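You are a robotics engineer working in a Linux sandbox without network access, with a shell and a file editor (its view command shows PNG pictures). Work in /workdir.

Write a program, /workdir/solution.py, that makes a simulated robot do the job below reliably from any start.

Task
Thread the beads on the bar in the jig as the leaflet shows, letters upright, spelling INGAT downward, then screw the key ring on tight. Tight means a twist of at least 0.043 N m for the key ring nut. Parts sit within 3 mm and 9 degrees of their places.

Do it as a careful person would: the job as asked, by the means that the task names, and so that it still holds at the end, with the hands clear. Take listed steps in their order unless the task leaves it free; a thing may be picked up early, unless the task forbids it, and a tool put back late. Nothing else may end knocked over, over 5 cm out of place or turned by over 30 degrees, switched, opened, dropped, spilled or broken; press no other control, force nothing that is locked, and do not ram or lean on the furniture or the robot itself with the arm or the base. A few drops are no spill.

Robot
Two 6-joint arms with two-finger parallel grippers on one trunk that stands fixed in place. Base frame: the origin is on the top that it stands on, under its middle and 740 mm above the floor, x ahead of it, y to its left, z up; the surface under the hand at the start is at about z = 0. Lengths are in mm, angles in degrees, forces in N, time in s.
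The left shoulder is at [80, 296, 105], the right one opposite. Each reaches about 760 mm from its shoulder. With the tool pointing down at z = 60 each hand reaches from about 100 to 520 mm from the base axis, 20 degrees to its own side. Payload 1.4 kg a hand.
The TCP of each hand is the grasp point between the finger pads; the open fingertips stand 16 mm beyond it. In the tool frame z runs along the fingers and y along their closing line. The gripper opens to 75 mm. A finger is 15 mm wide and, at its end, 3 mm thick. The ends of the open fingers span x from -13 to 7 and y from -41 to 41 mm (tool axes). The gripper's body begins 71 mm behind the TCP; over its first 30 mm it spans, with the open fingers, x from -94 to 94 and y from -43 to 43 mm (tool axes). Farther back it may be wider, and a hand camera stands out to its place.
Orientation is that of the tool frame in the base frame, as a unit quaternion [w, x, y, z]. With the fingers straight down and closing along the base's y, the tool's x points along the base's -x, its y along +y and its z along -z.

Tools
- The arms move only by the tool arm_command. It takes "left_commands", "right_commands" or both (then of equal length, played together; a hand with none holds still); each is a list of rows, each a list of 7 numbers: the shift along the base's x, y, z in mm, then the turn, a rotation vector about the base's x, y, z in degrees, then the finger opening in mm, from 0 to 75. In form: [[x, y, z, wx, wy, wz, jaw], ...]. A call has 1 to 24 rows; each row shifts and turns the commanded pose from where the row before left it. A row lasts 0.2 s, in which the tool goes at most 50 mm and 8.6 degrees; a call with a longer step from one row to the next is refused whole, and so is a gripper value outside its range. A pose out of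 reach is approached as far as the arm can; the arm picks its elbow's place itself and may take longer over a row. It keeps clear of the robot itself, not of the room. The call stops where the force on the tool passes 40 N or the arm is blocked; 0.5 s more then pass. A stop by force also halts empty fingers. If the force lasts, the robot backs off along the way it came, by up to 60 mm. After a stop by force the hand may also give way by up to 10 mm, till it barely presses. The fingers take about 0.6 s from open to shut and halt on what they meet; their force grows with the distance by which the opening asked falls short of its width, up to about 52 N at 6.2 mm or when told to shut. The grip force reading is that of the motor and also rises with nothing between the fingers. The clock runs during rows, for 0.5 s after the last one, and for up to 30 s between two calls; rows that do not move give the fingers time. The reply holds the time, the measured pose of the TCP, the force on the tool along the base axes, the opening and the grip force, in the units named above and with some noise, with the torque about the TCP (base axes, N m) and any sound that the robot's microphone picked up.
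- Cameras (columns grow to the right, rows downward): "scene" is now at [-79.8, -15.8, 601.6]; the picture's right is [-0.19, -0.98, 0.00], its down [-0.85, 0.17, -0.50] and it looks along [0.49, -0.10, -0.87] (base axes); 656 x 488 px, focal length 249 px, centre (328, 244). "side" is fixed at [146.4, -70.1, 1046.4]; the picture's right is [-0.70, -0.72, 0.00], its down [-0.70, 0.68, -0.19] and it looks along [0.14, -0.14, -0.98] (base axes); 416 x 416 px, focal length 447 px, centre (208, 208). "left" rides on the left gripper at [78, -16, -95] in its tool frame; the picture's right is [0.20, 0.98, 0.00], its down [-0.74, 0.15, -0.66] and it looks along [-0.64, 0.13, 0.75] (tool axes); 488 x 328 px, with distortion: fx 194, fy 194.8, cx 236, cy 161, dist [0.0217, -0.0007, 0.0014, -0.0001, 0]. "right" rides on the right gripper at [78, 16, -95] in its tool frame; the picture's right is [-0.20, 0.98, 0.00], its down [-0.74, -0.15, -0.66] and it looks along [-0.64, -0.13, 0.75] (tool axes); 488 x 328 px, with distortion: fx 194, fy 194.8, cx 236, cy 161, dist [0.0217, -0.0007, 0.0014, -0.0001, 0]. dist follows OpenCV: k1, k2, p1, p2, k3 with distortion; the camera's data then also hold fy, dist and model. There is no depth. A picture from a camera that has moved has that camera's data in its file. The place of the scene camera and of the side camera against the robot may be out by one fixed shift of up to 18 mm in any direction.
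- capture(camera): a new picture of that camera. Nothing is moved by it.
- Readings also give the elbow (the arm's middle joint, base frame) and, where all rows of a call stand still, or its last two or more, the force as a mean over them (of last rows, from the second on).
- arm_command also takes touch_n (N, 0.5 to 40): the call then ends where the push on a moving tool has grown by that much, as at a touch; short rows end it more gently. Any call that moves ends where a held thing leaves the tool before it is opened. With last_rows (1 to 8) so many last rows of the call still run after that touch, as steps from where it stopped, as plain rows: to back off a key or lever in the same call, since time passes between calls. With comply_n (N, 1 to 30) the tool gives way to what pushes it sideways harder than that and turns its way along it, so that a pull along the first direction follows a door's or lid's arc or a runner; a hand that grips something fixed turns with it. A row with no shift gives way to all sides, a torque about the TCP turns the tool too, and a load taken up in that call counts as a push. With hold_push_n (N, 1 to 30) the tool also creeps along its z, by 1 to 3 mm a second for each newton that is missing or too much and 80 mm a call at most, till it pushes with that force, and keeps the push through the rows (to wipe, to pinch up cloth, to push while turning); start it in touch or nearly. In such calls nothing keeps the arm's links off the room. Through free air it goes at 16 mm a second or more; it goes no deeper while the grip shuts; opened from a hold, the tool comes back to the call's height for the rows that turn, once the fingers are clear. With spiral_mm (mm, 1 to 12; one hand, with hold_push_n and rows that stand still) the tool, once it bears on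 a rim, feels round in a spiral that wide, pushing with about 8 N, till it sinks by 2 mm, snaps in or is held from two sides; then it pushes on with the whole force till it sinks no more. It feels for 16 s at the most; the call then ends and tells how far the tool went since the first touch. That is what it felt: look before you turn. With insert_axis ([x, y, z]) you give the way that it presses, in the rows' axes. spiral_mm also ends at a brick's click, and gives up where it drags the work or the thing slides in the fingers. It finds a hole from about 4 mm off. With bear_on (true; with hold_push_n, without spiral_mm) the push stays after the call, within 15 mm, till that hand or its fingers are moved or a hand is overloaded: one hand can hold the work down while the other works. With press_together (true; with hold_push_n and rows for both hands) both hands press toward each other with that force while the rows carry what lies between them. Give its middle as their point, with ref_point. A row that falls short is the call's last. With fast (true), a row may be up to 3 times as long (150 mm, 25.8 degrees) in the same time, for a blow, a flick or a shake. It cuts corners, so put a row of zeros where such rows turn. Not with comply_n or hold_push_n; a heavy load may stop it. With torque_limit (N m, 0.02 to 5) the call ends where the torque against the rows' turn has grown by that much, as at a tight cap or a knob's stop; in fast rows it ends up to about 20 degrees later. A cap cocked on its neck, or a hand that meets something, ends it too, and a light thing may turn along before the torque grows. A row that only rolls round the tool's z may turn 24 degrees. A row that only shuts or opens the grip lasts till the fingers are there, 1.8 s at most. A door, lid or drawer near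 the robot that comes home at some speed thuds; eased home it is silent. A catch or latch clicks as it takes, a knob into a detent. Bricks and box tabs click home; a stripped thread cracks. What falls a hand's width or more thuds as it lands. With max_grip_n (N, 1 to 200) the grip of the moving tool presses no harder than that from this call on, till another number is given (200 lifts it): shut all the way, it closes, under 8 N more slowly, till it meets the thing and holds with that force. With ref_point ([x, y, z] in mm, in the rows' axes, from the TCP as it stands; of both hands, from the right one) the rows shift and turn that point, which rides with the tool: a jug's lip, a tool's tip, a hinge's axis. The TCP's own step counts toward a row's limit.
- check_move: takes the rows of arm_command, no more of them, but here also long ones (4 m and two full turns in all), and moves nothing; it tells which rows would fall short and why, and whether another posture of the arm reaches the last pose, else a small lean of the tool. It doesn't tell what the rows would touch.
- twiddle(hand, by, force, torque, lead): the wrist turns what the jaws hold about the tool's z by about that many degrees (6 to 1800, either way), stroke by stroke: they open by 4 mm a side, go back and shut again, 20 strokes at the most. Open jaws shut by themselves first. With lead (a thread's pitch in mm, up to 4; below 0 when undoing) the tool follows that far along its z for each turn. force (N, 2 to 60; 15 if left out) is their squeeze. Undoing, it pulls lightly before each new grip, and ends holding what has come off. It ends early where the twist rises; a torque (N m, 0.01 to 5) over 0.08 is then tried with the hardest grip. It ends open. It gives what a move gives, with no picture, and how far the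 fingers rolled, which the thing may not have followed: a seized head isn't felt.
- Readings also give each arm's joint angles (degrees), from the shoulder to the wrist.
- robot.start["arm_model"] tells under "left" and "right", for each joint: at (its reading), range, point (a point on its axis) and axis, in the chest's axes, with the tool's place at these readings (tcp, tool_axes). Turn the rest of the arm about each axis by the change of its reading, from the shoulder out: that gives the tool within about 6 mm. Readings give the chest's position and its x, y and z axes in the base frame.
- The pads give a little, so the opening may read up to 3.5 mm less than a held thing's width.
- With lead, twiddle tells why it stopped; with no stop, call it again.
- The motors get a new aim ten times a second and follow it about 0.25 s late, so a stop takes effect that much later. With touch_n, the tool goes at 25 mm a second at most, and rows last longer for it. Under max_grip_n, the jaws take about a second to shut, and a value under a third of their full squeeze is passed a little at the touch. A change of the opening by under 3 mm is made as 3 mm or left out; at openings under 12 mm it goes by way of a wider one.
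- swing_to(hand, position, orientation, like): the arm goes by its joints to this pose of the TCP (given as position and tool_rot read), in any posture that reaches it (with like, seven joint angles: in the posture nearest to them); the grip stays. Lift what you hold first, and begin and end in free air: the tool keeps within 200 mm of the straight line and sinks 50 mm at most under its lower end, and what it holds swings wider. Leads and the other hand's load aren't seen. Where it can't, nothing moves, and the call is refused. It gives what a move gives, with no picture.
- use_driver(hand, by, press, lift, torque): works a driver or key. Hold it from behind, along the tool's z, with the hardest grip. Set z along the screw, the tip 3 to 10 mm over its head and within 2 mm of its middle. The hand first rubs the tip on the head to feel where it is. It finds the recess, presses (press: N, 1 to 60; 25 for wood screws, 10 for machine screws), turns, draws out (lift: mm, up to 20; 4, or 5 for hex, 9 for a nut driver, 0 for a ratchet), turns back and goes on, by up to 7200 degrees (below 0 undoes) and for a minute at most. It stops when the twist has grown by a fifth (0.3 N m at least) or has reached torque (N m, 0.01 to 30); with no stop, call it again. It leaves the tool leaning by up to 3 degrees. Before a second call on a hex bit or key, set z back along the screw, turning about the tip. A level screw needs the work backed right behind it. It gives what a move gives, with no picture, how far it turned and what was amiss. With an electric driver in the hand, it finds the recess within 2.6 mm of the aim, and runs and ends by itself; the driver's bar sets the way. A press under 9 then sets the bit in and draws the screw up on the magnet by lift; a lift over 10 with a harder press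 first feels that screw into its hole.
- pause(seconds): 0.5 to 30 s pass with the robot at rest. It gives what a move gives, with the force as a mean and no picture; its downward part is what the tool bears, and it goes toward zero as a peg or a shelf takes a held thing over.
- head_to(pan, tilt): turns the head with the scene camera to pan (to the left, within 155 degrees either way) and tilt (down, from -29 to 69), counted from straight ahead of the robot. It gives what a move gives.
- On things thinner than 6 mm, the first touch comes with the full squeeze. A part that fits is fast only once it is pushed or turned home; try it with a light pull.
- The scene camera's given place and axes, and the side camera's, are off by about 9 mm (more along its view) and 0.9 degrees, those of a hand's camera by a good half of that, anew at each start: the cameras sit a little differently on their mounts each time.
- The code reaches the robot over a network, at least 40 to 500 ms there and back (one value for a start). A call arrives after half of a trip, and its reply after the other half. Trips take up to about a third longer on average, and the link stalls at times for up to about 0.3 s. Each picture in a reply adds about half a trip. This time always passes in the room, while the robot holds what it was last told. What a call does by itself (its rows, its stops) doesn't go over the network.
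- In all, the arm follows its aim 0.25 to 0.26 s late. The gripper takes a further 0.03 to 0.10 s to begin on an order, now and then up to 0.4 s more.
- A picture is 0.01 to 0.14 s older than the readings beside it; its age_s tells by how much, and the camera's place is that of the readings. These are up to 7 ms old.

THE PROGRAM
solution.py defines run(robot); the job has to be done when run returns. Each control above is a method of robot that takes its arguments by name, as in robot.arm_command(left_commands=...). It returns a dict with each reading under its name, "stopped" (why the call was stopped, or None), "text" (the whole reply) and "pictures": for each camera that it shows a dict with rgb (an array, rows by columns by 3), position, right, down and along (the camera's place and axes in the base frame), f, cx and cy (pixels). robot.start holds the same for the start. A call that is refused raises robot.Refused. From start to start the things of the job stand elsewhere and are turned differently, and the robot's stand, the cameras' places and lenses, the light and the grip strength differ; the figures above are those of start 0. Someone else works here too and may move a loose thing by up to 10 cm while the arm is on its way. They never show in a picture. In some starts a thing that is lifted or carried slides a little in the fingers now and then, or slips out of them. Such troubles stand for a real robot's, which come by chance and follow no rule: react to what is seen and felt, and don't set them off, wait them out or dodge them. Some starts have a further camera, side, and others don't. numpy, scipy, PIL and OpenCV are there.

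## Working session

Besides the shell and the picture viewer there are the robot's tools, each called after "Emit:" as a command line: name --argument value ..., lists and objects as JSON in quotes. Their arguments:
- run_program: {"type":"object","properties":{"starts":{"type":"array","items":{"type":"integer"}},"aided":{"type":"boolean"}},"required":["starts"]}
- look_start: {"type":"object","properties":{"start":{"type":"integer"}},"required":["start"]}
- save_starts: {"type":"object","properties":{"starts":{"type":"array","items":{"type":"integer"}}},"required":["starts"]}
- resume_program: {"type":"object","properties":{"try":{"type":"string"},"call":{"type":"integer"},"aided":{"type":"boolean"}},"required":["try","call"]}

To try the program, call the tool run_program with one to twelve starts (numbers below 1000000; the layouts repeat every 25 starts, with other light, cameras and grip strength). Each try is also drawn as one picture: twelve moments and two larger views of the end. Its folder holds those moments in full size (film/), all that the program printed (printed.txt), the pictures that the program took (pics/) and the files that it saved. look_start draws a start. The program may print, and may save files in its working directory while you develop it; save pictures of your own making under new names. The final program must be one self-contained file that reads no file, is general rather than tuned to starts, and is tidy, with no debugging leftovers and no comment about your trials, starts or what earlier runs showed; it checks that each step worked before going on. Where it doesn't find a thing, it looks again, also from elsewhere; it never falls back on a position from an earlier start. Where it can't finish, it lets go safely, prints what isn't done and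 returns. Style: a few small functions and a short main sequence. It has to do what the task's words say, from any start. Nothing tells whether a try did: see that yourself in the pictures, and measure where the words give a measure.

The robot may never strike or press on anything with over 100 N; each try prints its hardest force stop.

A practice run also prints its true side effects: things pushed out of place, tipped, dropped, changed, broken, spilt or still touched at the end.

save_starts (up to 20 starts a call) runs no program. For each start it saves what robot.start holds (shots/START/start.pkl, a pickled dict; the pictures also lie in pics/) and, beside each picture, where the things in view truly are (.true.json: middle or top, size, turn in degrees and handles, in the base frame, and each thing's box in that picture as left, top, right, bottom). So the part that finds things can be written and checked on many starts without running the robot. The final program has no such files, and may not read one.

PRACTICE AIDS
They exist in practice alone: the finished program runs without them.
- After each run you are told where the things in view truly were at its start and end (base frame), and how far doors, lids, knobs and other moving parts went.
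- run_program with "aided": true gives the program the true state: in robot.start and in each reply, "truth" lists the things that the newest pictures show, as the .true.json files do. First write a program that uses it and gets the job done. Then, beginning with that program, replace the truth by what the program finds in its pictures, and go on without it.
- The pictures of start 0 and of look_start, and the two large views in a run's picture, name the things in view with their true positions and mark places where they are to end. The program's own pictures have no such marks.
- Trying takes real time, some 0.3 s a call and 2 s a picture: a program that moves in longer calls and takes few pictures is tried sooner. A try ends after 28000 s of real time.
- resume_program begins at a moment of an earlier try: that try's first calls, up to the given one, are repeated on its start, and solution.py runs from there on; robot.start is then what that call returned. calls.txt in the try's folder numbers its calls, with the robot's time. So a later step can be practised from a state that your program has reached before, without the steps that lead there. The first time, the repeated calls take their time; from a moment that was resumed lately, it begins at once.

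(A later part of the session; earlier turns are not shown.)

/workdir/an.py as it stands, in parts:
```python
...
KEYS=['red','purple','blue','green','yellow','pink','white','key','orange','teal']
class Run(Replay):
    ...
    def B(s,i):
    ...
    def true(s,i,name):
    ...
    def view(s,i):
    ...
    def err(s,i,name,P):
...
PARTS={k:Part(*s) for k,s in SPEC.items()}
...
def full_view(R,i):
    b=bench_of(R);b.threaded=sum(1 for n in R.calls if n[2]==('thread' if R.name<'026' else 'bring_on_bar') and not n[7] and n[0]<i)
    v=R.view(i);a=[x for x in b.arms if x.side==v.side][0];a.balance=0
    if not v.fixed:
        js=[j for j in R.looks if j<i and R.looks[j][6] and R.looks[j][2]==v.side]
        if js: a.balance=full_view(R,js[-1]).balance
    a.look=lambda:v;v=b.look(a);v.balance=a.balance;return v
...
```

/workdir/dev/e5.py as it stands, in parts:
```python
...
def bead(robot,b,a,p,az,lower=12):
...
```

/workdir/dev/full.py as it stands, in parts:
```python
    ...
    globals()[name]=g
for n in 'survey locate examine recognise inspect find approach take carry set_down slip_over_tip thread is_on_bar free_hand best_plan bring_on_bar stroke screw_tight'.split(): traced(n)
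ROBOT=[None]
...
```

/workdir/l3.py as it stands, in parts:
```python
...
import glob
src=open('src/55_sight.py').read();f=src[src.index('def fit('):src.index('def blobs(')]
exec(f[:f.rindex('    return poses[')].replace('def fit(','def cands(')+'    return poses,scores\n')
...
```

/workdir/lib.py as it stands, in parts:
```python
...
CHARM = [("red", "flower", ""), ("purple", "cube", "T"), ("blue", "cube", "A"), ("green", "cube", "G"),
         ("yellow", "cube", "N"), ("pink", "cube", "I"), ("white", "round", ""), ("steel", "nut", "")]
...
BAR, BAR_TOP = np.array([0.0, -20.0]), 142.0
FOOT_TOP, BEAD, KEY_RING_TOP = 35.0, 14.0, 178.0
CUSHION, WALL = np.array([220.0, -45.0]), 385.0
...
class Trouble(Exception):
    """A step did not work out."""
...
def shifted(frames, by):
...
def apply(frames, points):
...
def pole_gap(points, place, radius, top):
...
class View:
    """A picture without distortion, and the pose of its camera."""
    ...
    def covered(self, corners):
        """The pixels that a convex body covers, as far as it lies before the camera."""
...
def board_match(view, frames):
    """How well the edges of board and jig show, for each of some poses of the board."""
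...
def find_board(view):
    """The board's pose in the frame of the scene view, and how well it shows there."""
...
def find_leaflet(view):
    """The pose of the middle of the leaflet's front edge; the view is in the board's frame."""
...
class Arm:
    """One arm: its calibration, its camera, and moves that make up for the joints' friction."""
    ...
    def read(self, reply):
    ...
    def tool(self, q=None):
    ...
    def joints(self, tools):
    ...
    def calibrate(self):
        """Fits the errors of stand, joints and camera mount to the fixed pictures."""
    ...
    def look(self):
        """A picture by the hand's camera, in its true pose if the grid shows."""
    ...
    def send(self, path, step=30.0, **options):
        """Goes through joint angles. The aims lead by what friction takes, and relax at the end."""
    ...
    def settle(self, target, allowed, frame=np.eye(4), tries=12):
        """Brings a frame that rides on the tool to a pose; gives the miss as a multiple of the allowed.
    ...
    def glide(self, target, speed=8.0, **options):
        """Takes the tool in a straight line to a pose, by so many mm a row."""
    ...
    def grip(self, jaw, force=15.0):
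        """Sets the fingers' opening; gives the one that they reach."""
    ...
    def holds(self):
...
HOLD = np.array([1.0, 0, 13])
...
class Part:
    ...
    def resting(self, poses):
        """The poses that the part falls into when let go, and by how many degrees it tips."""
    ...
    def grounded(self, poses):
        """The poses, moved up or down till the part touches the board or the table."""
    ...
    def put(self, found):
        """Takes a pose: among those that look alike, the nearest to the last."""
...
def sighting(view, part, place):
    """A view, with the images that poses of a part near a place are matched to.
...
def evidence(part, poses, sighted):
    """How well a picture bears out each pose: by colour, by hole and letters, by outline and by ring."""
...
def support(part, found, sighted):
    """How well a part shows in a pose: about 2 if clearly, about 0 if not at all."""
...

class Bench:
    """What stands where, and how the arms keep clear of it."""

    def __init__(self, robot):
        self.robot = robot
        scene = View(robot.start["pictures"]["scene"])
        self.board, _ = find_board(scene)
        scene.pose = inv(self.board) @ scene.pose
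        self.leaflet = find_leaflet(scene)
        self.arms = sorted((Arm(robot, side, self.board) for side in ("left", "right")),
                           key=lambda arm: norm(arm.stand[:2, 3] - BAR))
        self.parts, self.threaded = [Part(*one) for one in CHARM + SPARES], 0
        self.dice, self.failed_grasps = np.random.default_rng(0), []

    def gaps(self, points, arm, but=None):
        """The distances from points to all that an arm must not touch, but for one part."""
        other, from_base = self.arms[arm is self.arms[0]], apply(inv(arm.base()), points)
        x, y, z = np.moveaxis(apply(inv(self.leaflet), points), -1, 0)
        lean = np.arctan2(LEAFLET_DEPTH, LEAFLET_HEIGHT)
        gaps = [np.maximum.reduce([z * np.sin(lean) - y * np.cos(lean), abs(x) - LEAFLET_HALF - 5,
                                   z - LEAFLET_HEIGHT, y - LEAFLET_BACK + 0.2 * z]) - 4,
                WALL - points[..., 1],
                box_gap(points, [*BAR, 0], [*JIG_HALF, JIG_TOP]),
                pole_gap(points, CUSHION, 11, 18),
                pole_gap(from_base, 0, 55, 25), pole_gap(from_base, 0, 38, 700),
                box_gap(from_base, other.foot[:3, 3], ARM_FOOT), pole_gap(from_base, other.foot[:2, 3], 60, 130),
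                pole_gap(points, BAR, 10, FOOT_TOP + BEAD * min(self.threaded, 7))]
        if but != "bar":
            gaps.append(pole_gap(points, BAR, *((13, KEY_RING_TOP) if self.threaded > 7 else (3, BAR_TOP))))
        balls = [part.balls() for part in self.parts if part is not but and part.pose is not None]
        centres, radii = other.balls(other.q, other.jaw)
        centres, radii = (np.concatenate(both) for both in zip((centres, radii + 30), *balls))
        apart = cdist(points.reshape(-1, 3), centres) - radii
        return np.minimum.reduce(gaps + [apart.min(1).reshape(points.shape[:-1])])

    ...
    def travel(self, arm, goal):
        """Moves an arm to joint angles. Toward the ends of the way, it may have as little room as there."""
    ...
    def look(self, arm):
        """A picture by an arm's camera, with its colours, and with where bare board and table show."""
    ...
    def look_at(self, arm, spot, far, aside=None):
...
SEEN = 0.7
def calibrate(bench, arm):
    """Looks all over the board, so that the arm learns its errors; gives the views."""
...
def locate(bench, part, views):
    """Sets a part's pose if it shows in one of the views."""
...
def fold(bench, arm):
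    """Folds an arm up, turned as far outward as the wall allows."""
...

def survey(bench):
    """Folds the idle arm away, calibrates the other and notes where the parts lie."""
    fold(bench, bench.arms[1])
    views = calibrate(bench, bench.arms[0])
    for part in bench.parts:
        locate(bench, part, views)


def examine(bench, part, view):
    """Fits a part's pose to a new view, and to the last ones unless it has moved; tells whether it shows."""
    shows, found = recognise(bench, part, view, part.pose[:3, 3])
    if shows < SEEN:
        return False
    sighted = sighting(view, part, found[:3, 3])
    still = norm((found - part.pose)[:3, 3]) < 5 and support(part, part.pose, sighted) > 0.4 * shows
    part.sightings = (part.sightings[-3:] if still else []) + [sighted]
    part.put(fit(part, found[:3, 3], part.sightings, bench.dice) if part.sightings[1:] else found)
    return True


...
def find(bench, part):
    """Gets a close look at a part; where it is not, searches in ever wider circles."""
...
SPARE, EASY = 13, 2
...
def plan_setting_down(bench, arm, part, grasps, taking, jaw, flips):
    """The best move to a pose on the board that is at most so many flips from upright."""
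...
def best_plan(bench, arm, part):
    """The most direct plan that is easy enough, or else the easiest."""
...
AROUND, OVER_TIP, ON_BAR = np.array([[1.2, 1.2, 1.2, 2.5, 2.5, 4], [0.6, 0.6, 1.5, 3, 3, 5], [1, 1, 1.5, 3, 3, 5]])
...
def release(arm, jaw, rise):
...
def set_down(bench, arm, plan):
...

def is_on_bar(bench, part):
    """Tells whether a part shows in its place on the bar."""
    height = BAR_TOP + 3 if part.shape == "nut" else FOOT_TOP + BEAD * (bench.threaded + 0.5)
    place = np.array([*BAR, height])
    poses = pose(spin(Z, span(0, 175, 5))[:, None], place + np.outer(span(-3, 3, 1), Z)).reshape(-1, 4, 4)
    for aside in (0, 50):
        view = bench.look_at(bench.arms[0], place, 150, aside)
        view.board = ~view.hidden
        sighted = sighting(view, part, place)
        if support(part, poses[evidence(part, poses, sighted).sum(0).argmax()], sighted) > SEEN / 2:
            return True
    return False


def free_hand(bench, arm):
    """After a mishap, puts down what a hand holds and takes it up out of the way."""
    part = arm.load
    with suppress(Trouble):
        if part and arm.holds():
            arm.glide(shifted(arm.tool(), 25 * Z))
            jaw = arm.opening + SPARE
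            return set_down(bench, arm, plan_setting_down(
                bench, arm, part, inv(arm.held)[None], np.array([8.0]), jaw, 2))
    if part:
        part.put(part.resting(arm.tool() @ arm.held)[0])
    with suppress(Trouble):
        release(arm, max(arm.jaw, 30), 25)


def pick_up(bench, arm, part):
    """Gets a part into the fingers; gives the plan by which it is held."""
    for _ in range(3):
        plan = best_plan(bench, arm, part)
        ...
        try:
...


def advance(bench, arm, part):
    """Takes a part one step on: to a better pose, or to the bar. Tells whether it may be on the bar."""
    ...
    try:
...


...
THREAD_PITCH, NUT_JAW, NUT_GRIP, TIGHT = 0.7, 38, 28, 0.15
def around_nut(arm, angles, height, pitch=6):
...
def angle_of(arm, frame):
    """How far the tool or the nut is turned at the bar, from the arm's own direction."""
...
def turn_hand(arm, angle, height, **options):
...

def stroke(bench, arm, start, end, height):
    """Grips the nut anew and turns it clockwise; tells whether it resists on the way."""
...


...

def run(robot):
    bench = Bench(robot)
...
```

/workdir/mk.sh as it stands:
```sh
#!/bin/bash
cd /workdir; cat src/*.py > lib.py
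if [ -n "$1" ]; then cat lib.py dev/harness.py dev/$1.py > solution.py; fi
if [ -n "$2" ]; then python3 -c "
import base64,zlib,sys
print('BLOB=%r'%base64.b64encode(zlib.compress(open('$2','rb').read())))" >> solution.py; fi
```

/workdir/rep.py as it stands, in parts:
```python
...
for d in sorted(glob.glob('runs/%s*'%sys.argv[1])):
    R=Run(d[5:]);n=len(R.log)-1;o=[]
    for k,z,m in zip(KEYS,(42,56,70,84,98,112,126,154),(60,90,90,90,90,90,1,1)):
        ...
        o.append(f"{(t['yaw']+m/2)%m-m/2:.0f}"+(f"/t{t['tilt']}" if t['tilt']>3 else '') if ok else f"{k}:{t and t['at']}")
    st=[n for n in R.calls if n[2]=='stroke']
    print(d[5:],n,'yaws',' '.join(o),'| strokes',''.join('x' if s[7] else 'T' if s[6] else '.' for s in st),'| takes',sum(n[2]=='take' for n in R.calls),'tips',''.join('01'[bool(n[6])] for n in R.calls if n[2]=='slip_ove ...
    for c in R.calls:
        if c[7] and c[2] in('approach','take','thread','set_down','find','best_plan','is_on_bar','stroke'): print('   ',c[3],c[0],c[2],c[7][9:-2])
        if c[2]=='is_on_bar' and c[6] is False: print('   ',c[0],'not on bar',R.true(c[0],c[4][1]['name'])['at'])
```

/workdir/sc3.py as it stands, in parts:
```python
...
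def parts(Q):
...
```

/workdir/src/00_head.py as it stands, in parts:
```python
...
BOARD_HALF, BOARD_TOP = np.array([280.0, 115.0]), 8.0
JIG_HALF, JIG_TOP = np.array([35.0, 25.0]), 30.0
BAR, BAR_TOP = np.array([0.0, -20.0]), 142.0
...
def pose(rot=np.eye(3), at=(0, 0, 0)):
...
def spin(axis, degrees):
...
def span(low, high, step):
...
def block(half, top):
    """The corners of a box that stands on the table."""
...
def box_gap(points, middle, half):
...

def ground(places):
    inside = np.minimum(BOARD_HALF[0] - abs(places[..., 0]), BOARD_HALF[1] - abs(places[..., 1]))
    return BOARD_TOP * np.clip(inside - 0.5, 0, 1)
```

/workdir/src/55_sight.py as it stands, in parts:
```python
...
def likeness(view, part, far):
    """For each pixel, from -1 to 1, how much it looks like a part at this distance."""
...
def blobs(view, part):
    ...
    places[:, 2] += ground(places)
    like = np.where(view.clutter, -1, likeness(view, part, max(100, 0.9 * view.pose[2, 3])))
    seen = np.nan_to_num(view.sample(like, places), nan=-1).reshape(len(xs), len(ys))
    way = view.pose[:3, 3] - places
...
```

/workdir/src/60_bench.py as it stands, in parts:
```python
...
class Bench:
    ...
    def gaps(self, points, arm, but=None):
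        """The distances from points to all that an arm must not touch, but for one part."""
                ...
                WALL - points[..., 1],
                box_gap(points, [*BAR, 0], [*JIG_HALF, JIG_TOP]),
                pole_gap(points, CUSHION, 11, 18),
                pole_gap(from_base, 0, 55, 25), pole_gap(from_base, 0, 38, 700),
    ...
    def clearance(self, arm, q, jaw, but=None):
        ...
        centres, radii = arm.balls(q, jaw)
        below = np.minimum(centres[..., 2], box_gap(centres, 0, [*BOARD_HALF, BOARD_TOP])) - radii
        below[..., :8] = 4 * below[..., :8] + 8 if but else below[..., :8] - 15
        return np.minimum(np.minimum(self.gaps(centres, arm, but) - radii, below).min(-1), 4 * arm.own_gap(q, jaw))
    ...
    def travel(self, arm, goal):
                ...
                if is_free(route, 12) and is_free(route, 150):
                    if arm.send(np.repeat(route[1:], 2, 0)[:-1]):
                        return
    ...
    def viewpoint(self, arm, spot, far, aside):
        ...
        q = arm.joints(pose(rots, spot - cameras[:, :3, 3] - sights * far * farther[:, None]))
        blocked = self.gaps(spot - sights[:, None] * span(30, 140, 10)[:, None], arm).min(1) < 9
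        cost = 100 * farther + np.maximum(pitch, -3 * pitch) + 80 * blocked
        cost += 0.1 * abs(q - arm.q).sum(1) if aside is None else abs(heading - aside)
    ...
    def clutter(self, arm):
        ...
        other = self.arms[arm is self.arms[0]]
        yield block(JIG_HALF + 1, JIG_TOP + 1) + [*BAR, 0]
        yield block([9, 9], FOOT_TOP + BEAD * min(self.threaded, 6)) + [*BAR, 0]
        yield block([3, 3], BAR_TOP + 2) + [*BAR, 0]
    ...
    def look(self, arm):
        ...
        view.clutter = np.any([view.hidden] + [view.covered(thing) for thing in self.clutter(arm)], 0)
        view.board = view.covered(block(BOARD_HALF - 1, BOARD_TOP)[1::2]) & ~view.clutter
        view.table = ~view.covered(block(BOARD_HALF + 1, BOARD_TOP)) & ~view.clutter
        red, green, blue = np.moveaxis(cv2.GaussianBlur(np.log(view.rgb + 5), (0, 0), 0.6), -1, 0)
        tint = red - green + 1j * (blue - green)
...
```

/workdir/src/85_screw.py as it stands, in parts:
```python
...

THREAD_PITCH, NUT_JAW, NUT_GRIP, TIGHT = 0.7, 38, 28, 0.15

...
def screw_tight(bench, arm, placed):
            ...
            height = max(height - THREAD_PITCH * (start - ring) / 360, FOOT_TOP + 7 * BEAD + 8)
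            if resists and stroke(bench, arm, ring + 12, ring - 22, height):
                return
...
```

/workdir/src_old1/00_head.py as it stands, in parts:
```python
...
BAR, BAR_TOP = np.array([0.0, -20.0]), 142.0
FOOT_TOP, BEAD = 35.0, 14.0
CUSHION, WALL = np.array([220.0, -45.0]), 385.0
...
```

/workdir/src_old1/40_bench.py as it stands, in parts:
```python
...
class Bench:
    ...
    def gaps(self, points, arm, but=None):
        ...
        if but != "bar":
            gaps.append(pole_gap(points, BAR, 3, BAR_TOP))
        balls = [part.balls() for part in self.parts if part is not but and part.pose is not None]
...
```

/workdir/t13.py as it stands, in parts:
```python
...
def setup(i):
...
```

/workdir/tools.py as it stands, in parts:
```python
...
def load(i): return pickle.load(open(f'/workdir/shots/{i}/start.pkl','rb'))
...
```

```bash
cd /workdir && export OMP_NUM_THREADS=1 OPENBLAS_NUM_THREADS=1 && python3 - <<'E'
def sub(f,a,b):
    s=open(f).read();assert s.count(a)==1,(f,a);open(f,'w').write(s.replace(a,b))
sub('src/85_screw.py','0.7, 38, 28, 0.15','0.7, 38, 40, 0.13')
sub('src/85_screw.py','ring + 12, ring - 22','ring + 22, ring - 18')
E
python3 an.py 036_start112 225 260 take,thread,is_on_bar,find,free_hand,carry; python3 an.py 036_start113 60 95 take,thread,is_on_bar,find,free_hand,carry;  python3 an.py 033_start105 180 215 take,thread,is_on_bar,find,free_hand,carry
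```

```text
228-233 take None jaw 13.8 held [ 1.2  0.  12.4] e[-0.8  0.1  0.2] tilt 0/0 dyaw 1 true [-272.  -73.   54.] 
233-234 carry None jaw 0.0 held [ 1.2  0.  12.4] e[  0.1 -96.6 106.6] tilt 6/90 dyaw -2 true [-216.  100.   15.] Trouble('the left arm was stopped: stopped in row 13 (left hand): the held thing left the tool; the commanded pose is now the measured one')
233-234 thread  Trouble('the left arm was stopped: stopped in row 13 (left hand): the held thing left the tool; the commanded pose is now the measured one')
234-236 free_hand  
236-241F is_on_bar green bead False [-215.9  -16.6   15. ] e[  0.1 -96.6   0. ] tilt 0/90 dyaw -2 
241-249F find green bead None [-215.8   80.5   15. ] e[0.2 0.5 0. ] tilt 90/90 dyaw -0 
254-259 take None jaw 13.3 held [ 2.4  0.  13.7] e[ 1.4  0.9 -0.3] tilt 90/90 dyaw -0 true [-216.  101.   57.] 
53-62F find purple bead None [-63.5  26.2  15. ] e[-0.5  0.  -0. ] tilt 0/0 dyaw -1 
67-71 take None jaw 13.9 held [ 0.7  0.  13.8] e[0.7 0.3 0.1] tilt 0/0 dyaw -1 true [-64.3  43.3  53. ] 
71-72 carry None jaw 0.0 held [ 0.7  0.  13.8] e[26.  33.2 98.7] tilt 3/90 dyaw 4 true [-68.6   8.   15. ] Trouble('the right arm was stopped: stopped in row 6 (right hand): the held thing left the tool; the commanded pose is now the measured one')
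71-72 thread  Trouble('the right arm was stopped: stopped in row 6 (right hand): the held thing left the tool; the commanded pose is now the measured one')
72-74 free_hand  
74-79F is_on_bar purple bead False [-42.6  21.2  15. ] e[26.  33.2  0. ] tilt 0/90 dyaw 4 
79-86F find purple bead None [-68.1 -11.5  15. ] e[ 0.5  0.5 -0. ] tilt 90/90 dyaw -0 
90-94 take None jaw 13.5 held [ 0.5  0.  13.4] e[0.1 0.4 0.1] tilt 90/90 dyaw 0 true [-68.6   9.4  55. ] 
179-188 take None jaw 13.7 held [ 1.8 -0.  13.1] e[-0.1 -0.7 -0.1] tilt 0/0 dyaw 1 true [-36.1  61.7  55. ] 
188-189 carry None jaw 0.0 held [ 1.8 -0.  13.1] e[  5.4 -67.9 180.6] tilt 24/0 dyaw 2 true [ 22.6 167.1   7. ] Trouble('the right arm was stopped: stopped in row 8 (right hand): the held thing left the tool; the commanded pose is now the measured one')
188-189 thread  Trouble('the right arm was stopped: stopped in row 8 (right hand): the held thing left the tool; the commanded pose is now the measured one')
189-191 free_hand  
191-195F is_on_bar green bead False [28.  79.2 15. ] e[  5.4 -67.9   8. ] tilt 0/0 dyaw 2 
195-203F find green bead None [ 22.9 146.9   7. ] e[ 0.3 -0.2  0. ] tilt 0/0 dyaw 3 
207-212 take None jaw 13.7 held [ 1.2 -0.  13. ] e[ 0.3 -0.3  0.1] tilt 1/1 dyaw 1 true [ 22.6 165.7  43. ] 
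212-214F carry None jaw 13.7 held [ 1.2 -0.  13. ] e[-0.7 -0.5 -0.1] tilt 0/0 dyaw 1 true [  0.    1.6 167. ] 
```

```bash
cd /workdir && export OMP_NUM_THREADS=1 OPENBLAS_NUM_THREADS=1 && cat > d1.py <<'E'
from an import *
import glob
for d in sorted(glob.glob('runs/02[3-9]*')+glob.glob('runs/03[236]*')):
    try: R=Run(d[5:])
    except Exception: continue
    takes=[c for c in R.calls if c[2]=='take' and (not c[7] or 'come up' in c[7])];o=[]
    for i,(n,k,r) in enumerate(R.log):
        if 'left the tool' in (r.get('stopped') or '') and 'torque_limit' not in k:
            t=[c for c in takes if c[3]<i]
            if not t: continue
            c=t[-1];name=c[4][2]['name'];s=c[4][1]['side']
            o.append(f"[{len(t)}th take {name} call+{i-c[0]} {r['stopped'][8:17]} from {R.true(c[3],name)['at']} hand {apply(R.B(i),np.array(r[s+'_position']))} lands {R.true(min(i+5,len(R.log)-1),name)['at']}]")
    print(d[5:],len(takes),*o)
E
python3 d1.py
```

```text
023_start108 0
024_start108 0
025_start108 0
026_start101 0
026_start103 0
026_start112 0
027_start101 12
028_start101 12 [12th take key ring call+62 in row 1  from [-157.   -67.9   27. ] hand [  4.4 -19.9 156.6] lands [  0.  -19.8 156. ]]
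028_start104 1
029_start100 3
029_start104 10
029_start105 13
032_start100 7
033_start100 12
033_start103 10
033_start105 13 [6th take green bead call+1 in row 8  from [-35.4  42.4  15. ] hand [ 27.3  75.7 198.5] lands [ 22.6 147.1   7. ]]
033_start107 9
036_start103 12 [2th take purple bead call+0 in row 7  from [ 43.8 -90.5  15. ] hand [ 56.9 -87.3  73.6] lands [ 46. -87.  15.]]
036_start112 15 [7th take green bead call+1 in row 13 from [-273.  -93.   15.] hand [-213.7  -17.4  134. ] lands [-216.   80.   15.]]
036_start113 13 [2th take purple bead call+1 in row 6  from [-62.9  26.2  15. ] hand [-50.4  29.3 131.8] lands [-68.6 -12.   15. ]]
036_start114 13
```

```bash
cd /workdir && export OMP_NUM_THREADS=1 OPENBLAS_NUM_THREADS=1 && python3 - <<'E'
def sub(f,a,b):
    s=open(f).read();assert s.count(a)==1,(f,a);open(f,'w').write(s.replace(a,b))
def between(f,a,b,new):
    s=open(f).read();i=s.index(a);j=s.index(b,i) if b else len(s);open(f,'w').write(s[:i]+new+s[j:])
between('src/00_head.py','def ground(',None,'''def ground(places):
    """The height of the table, the board or the jig under places."""
    x, y = places[..., 0], places[..., 1]
    on_board = np.minimum(BOARD_HALF[0] - abs(x), BOARD_HALF[1] - abs(y))
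    on_jig = np.minimum(JIG_HALF[0] - abs(x - BAR[0]), JIG_HALF[1] - abs(y - BAR[1]))
    return np.maximum(BOARD_TOP * np.clip(on_board - 0.5, 0, 1), JIG_TOP * np.clip(on_jig - 1.5, 0, 1))


def ground_gap(points):
    return np.minimum.reduce([points[..., 2], box_gap(points, 0, [*BOARD_HALF, BOARD_TOP]),
                              box_gap(points, [*BAR, 0], [*JIG_HALF, JIG_TOP]) - 1])


''')
sub('src/60_bench.py','''                box_gap(points, [*BAR, 0], [*JIG_HALF, JIG_TOP]),
''','')
sub('src/60_bench.py','''        below = np.minimum(centres[..., 2], box_gap(centres, 0, [*BOARD_HALF, BOARD_TOP])) - radii
''','''        below = ground_gap(centres) - radii
''')
sub('src/60_bench.py','''        blocked = self.gaps(spot - sights[:, None] * span(30, 140, 10)[:, None], arm).min(1) < 9
''','''        lines = spot - sights[:, None] * span(30, 140, 10)[:, None]
        blocked = np.minimum(self.gaps(lines, arm), ground_gap(lines)).min(1) < 9
''')
sub('src/60_bench.py','''        yield block(JIG_HALF + 1, JIG_TOP + 1) + [*BAR, 0]
''','')
sub('src/60_bench.py','''        view.board = view.covered(block(BOARD_HALF - 1, BOARD_TOP)[1::2]) & ~view.clutter
        view.table = ~view.covered(block(BOARD_HALF + 1, BOARD_TOP)) & ~view.clutter
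''','''        view.jig = view.covered(block(JIG_HALF + 1, JIG_TOP + 1) + [*BAR, 0])
        view.board = view.covered(block(BOARD_HALF - 1, BOARD_TOP)[1::2]) & ~view.clutter & ~view.jig
        view.table = ~view.covered(block(BOARD_HALF + 1, BOARD_TOP)) & ~view.clutter & ~view.jig
''')
sub('src/55_sight.py','''    like = np.where(view.clutter, -1, likeness(view, part, max(100, 0.9 * view.pose[2, 3])))
''','''    like = likeness(view, part, max(100, 0.9 * view.pose[2, 3]))
    like[view.clutter | view.jig & (like <= 0)] = -1
''')
sub('src/60_bench.py','''if arm.send(np.repeat(route[1:], 2, 0)[:-1]):''','''if arm.send(np.repeat(route[1:], 2, 0)[:-1], step=15 if arm.load else 30):''')
E
./mk.sh full; cat > t24.py <<'E'
from t13 import *
rng=np.random.default_rng(0)
for i in (0,3,5,10,12):
  b=setup(i);a1=b.arms[1];a1.send=lambda path,**k:(setattr(a1,"q",path[-1]),True)[1];fold(b,a1);o=[]
  for k in (1,2,3,4,5,1,2,3,4,5):
    b.threaded=k;p=b.parts[k];old=p.pose
    while True:
        xy=rng.uniform(-1,1,2)*[30,20]
        if norm(xy)>17: break
    p.pose=p.grounded(pose(spin(Z,rng.uniform(0,360))@spin(X,rng.choice([0,90,90,180])),[*(BAR+xy),0]))
    try: P=best_plan(b,b.arms[0],p);o.append(f'{P.ease:.0f}')
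    except Trouble: o.append(f'F{xy.round()}k{k}')
    p.pose=old
  print(i,*o)
E
python3 t24.py
```

```text
0 8 7 8 2 5 8 8 8 6 2
3 7 8 6 8 8 8 4 8 3 6
5 8 3 8 8 8 8 2 2 8 8
10 8 7 8 7 8 8 8 8 2 8
12 7 7 8 8 6 8 7 8 8 8
```

```bash
cd /workdir && export OMP_NUM_THREADS=1 OPENBLAS_NUM_THREADS=1 && cat > t25.py <<'E'
from t13 import *
import glob
S=[load(i) for i in sorted(map(int,os.listdir('shots')))]
seen=set()
for d in sorted(glob.glob('runs/0[23]*')):
    n=d.split('start')[1]
    if int(n)>99 and n not in seen and os.path.exists(d+'/log.pkl'):
        st=pickle.load(open(d+'/log.pkl','rb'))[0][0][2]
        if 'scene' in st.get('pictures',{}) and st['clock']==0: S.append(st);seen.add(n)
o=[]
for s in S:
    v=View(s['pictures']['scene']);B,sc=find_board(v)
    wrong=board_match(v,np.array([shifted(B,[30,30,0]),B@pose(spin(Z,90)),B@pose(spin(Z,10)),B@pose(at=(60,0,0))])).max()
    o.append((round(sc),round(wrong)))
print(o);print([s['head pan, tilt'] for s in S[:8]])
E
python3 t25.py; grep -l head_to dev/*.py
```

```text
[(228, 126), (238, 143), (232, 140), (240, 147), (230, 139), (235, 143), (229, 127), (226, 129), (230, 132), (233, 134), (239, 133), (210, 123), (230, 135), (237, 133), (238, 134), (234, 144), (235, 131), (239, 135), (231, 129), (231, 135), (235, 138), (231, 132), (233, 130), (218, 121), (239, 145), (234, 136), (224, 122), (236, 145), (228, 138), (233, 143), (237, 141), (237, 147), (229, 131), (232, 137), (235, 139), (213, 124), (237, 132), (237, 131), (201, 133), (238, 135), (230, 131)]
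[[-11.2, 60.2], [-0.3, 56.5], [-14.8, 58.0], [20.2, 64.7], [4.4, 60.2], [-4.4, 56.1], [-13.0, 52.9], [-24.6, 51.8]]
```

```bash
cd /workdir && export OMP_NUM_THREADS=1 OPENBLAS_NUM_THREADS=1 && cat > t26.py <<'E'
from an import *
import glob
for d in sorted(glob.glob('runs/02[7-9]*')+glob.glob('runs/03[236]*')):
    try: R=Run(d[5:])
    except Exception: continue
    o=[]
    for c in R.calls:
        if c[2]=='is_on_bar':
            k=c[4][1]['name'].split()[0];p=PARTS[k];n=KEYS.index(k);i=[j for j in R.looks if c[3]<j<=c[0]][0]
            v=full_view(R,i);v.board=~v.hidden;place=np.array([*BAR,BAR_TOP+3 if k=='key' else FOOT_TOP+BEAD*(n+.5)])
            poses=pose(spin(Z,span(0,175,5))[:,None],place+np.outer(span(-3,3,1),Z)).reshape(-1,4,4);s=sighting(v,p,place)
            P=poses[evidence(p,poses,s).sum(0).argmax()];o.append(f"{k[:2]}{'' if c[6] else '!'} {support(p,P,s):.1f}")
            if k=='key': o.append('seen '+R.err(i,'key ring',P)+' held '+R.err(i,'key ring',c[4][1]['pose'])[-8:])
    print(d[5:],*o)
E
python3 t26.py
```

```text
027_start101 re 1.3 pu 1.9 bl -0.1 gr 2.1 ye 2.8 pi 1.7 wh! 1.0
028_start101 re 1.3 pu 2.1 bl 2.1 gr 2.3 ye 2.5 pi 2.0 wh 1.5 ke 1.2 seen e[-0.  -0.2 -1.7] tilt 0/0 dyaw -3 held none
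028_start104
029_start100 re 1.5 pu 2.1 bl 2.2
029_start104 re 1.3 pu 1.3 bl 1.9 gr 1.9 ye 2.2 pi 1.9 wh 1.3 ke 0.6 seen e[ 0.  -0.2  0.3] tilt 0/0 dyaw 1 held 0 dyaw 1
029_start105 re 1.5 pu 2.2 bl 2.5 gr 2.4 ye 3.0 pi 2.2 wh 1.6 ke! -0.3 seen e[202.2  16.8 127.3] tilt 0/0 dyaw -28 held 0 dyaw 3 ke 1.0 seen e[ 0.7 -0.9 -0.7] tilt 0/0 dyaw -4 held 0 dyaw 1
032_start100 re 1.5 pu 1.8 bl 2.2 gr 1.5 ye 3.1 pi 2.0
033_start100 re 1.6 pu 2.5 bl 2.9 gr 2.1 ye 3.0 pi 2.2 wh 1.5 ke 1.0 seen e[-0.7  0.5  0.3] tilt 0/0 dyaw 1 held 0 dyaw 1
033_start103 re 1.4 pu 2.4 bl 2.2 gr 2.0 ye 2.5 pi 2.0 wh 1.7 ke 0.7 seen e[ 0.  -0.2 -0.7] tilt 0/0 dyaw -3 held 0 dyaw 2
033_start105 re 1.6 pu 2.1 bl 2.7 gr! -6.2 gr 2.7 ye 3.0 pi 2.2 wh 1.8 ke 1.3 seen e[ 0.  -0.2 -0.7] tilt 0/0 dyaw -1 held  dyaw -1
033_start107 re 1.3 pu 2.3 bl 2.3 gr 1.8 ye 2.2 pi 2.1 wh 1.3 ke 0.3 seen e[0.7 0.5 0.3] tilt 0/0 dyaw -9 held 0 dyaw 0
036_start103 re 1.4 pu 2.1 bl 1.8 gr 1.8 ye 2.5 pi 2.0 wh 1.6 ke 0.5 seen e[-0.  -0.2 -0.7] tilt 0/0 dyaw -10 held 0 dyaw 0
036_start112 re 1.5 pu 2.2 bl 2.8 gr! -6.1 gr 1.9 ye 2.2 pi 2.0 wh 1.8 ke 2.1 seen e[ 0.   0.  -0.7] tilt 0/0 dyaw 0 held dyaw -14
036_start113 re 1.6 pu! -6.3 pu 2.9 bl 2.1 gr 2.3 ye 2.5 pi 2.3 wh 1.7 ke 1.8 seen e[-0.  -0.2 -0.7] tilt 0/0 dyaw 2 held 0 dyaw 2
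036_start114 re 1.4 pu 2.5 bl 2.5 gr 2.1 ye 2.4 pi 2.0 wh 1.6 ke 0.8 seen e[-0.7 -0.9 -0.7] tilt 0/0 dyaw 0 held  dyaw -0
```

```bash
cd /workdir && export OMP_NUM_THREADS=1 OPENBLAS_NUM_THREADS=1 && python3 - <<'E'
def sub(f,a,b):
    s=open(f).read();assert s.count(a)==1,(f,a);open(f,'w').write(s.replace(a,b))
def between(f,a,b,new):
    s=open(f).read();i=s.index(a);j=s.index(b,i) if b else len(s);open(f,'w').write(s[:i]+new+s[j:])
between('src/80_handle.py','def is_on_bar(','def pick_up(','''def free_hand(bench, arm):
    """After a mishap, puts down what a hand holds and takes it up out of the way."""
    part = arm.load
    for rise in (25, 0, 0):
        with suppress(Trouble):
            if part and arm.holds():
                arm.glide(shifted(arm.tool(), rise * Z))
                grasps, jaw = inv(arm.held)[None], arm.opening + SPARE
                return set_down(bench, arm, plan_setting_down(bench, arm, part, grasps, np.array([8.0]), jaw, 2))
    if arm.load:
        part.put(part.resting(arm.tool() @ arm.held)[0])
    with suppress(Trouble):
        release(arm, max(arm.jaw, 30), 25)


''')
between('src/80_handle.py','def advance(',None,'''def bring_to_bar(bench, arm, part):
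    """Works on a part, setting it upright if need be, till it has left the fingers over the bar's tip."""
    for _ in range(16):
        find(bench, part)
        try:
            plan = pick_up(bench, arm, part)
            (thread if plan.threads else set_down)(bench, arm, plan)
        except Trouble as trouble:
            print("Trying again: %s." % trouble)
            free_hand(bench, arm)
        if norm(part.pose[:2, 3] - BAR) < 10:
            return
    raise Trouble("the %s does not get to the bar" % part.name)


def is_on_bar(bench, arm, bead):
    """Tells whether a bead shows in its place on the bar; from then on it counts as part of the stack."""
    place = np.array([*BAR, FOOT_TOP + BEAD * (bench.threaded + 0.5)])
    poses = pose(spin(Z, span(0, 85, 5))[:, None], place + np.outer(span(-3, 3, 1), Z)).reshape(-1, 4, 4)
    bead.pose = None
    for aside in (0, 50, -50):
        with suppress(Trouble):
            view = bench.look_at(arm, place, 150, aside)
            view.board = ~view.hidden
            sighted = sighting(view, bead, place)
            if support(bead, poses[evidence(bead, poses, sighted).sum(0).argmax()], sighted) > SEEN:
                return True
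    return False


''')
between('src/85_screw.py','def stroke(',None,'''def regrip(bench, arm, angle, height):
    """Grips the nut anew at an angle; tells whether it is between the fingers."""
    arm.grip(NUT_JAW)
    turn_hand(arm, angle, height + 0.5)
    bench.look(arm)
    arm.settle(around_nut(arm, angle, height) @ pose(at=HOLD), ON_BAR, pose(at=HOLD), tries=6)
    return arm.grip(0, NUT_GRIP) > 10


def tighten(bench, arm, ring):
    """Turns the nut clockwise till it resists, and does so again in a new grip. False if it is missing.

    Each grip follows the ring's angle, since the ring has to stay flat between the fingers.
    """
    height, resisted = NUT_ON_TIP, False
    for _ in range(30):
        start, end = (ring + 22, ring - 18) if resisted else (min((ring + 70) % 180 - 70, 100), -85)
        if not regrip(bench, arm, start, height):
            return False
        turn_hand(arm, end, height, torque_limit=TIGHT)
        resists = "torque" in (arm.stopped or "")
        if resists and resisted:
            return True
        ring, resisted = angle_of(arm, arm.tool()), resists
        height = max(height - THREAD_PITCH * (start - ring) / 360, NUT_HOME)
    raise Trouble("the key ring does not get tight")


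def screw_on(bench, arm, nut):
    """Takes the hand to the nut on the bar's tip, tightens it and draws back; tells whether it was there."""
    nut.pose[:3, 3] = *BAR, NUT_ON_TIP
    above, arm.jaw = around_nut(arm, 0.0, NUT_ON_TIP + 45, 28), NUT_JAW
    bench.travel(arm, arm.joints(above))
    arm.glide(around_nut(arm, 0.0, NUT_ON_TIP))
    try:
        return tighten(bench, arm, angle_of(arm, nut.pose))
    finally:
        arm.grip(NUT_JAW)
        turn_hand(arm, 0, NUT_ON_TIP)
        arm.glide(above)


''')
sub('src/85_screw.py','0.7, 38, 40, 0.13\n','0.7, 38, 40, 0.13\nNUT_ON_TIP, NUT_HOME = BAR_TOP + 3, BAR_TOP - 1\n')
between('src/90_main.py','def run(',None,'''def mount(bench, arm, part):
    """Gets a bead on the bar, or the key ring on its tip and tight."""
    for _ in range(5):
        bring_to_bar(bench, arm, part)
        if (screw_on if part.shape == "nut" else is_on_bar)(bench, arm, part):
            bench.threaded += 1
            return
    raise Trouble("the %s does not stay on the bar" % part.name)


def run(robot):
    try:
        bench = Bench(robot)
    except Trouble as trouble:
        print("Nothing is done: %s." % trouble)
        return
    arm, idle_arm = bench.arms
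    try:
        fold(bench, idle_arm)
        survey(bench, arm)
        for part in bench.parts[:len(CHARM)]:
            mount(bench, arm, part)
        print("The beads are on the bar and the key ring is tight.")
    except Exception as trouble:
        missing = ", ".join(part.name for part in bench.parts[bench.threaded:len(CHARM)])
        print("Not done (%s). Still to be put on: %s." % (trouble, missing))
        free_hand(bench, arm)
    fold(bench, arm)
''')
between('src/65_find.py','def survey(','def examine(','''def survey(bench, arm):
    """Calibrates an arm and notes where the parts lie."""
    views = calibrate(bench, arm)
    for part in bench.parts:
        locate(bench, part, views)


''')
sub('src/60_bench.py','''            gaps.append(pole_gap(points, BAR, *((13, KEY_RING_TOP) if self.threaded > 7 else (3, BAR_TOP))))''','''            gaps.append(pole_gap(points, BAR, 3, BAR_TOP))''')
sub('src/00_head.py','FOOT_TOP, BEAD, KEY_RING_TOP = 35.0, 14.0, 178.0','FOOT_TOP, BEAD = 35.0, 14.0')
sub('src/60_bench.py','''        scene = View(robot.start["pictures"]["scene"])
        self.board, _ = find_board(scene)
        scene.pose = inv(self.board) @ scene.pose
        self.leaflet = find_leaflet(scene)
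        self.arms = sorted((Arm(robot, side, self.board) for side in ("left", "right")),
''','''        board, scene = see_board(robot)
        self.leaflet = find_leaflet(scene)
        self.arms = sorted((Arm(robot, side, board) for side in ("left", "right")),
''')
sub('src/60_bench.py','''        self.robot = robot
''','')
sub('src/60_bench.py','''class Bench:''','''def see_board(robot):
    """The board's pose in the base frame, and a scene view in the board's frame."""
    reply = robot.start
    for pan in (0, -30, 30, 0):
        scene = View(reply["pictures"]["scene"])
        board, score = find_board(scene)
        if score > 175:
            scene.pose = inv(board) @ scene.pose
            return board, scene
        robot.head_to(pan=pan, tilt=55)
        reply = robot.capture(camera="scene")
    raise Trouble("the bead board is not to be found")


class Bench:''')
sub('dev/full.py',"is_on_bar free_hand best_plan bring_on_bar stroke screw_tight","is_on_bar free_hand best_plan mount regrip turn_hand screw_on")
sub('an.py',"'bring_on_bar')","'bring_on_bar' if R.name<'037' else 'mount')")
sub('rep.py',"st=[n for n in R.calls if n[2]=='stroke']","st=[R.log[n[0]][2]['stopped'] or '' for n in R.calls if n[2]=='turn_hand' and 'torque_limit' in R.log[n[0]][1]]")
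sub('rep.py',"'x' if s[7] else 'T' if s[6] else '.'","'T' if 'torque' in s else 'x' if s else '.'")
sub('rep.py',"c[4][1]['name']","c[4][2]['name']")
sub('rep.py',"'stroke'):","'screw_on'):")
sub('rep.py',"    R=Run(d[5:]);","    if not os.path.exists(d+'/log.pkl'): print(d,'no log');continue\n    R=Run(d[5:]);")
E
./mk.sh full; grep -n "bench.robot\|self.board\|bench.board" lib.py; python3 -m pyflakes lib.py 2>&1 | head
```

```text
python3.13: No module named pyflakes
```

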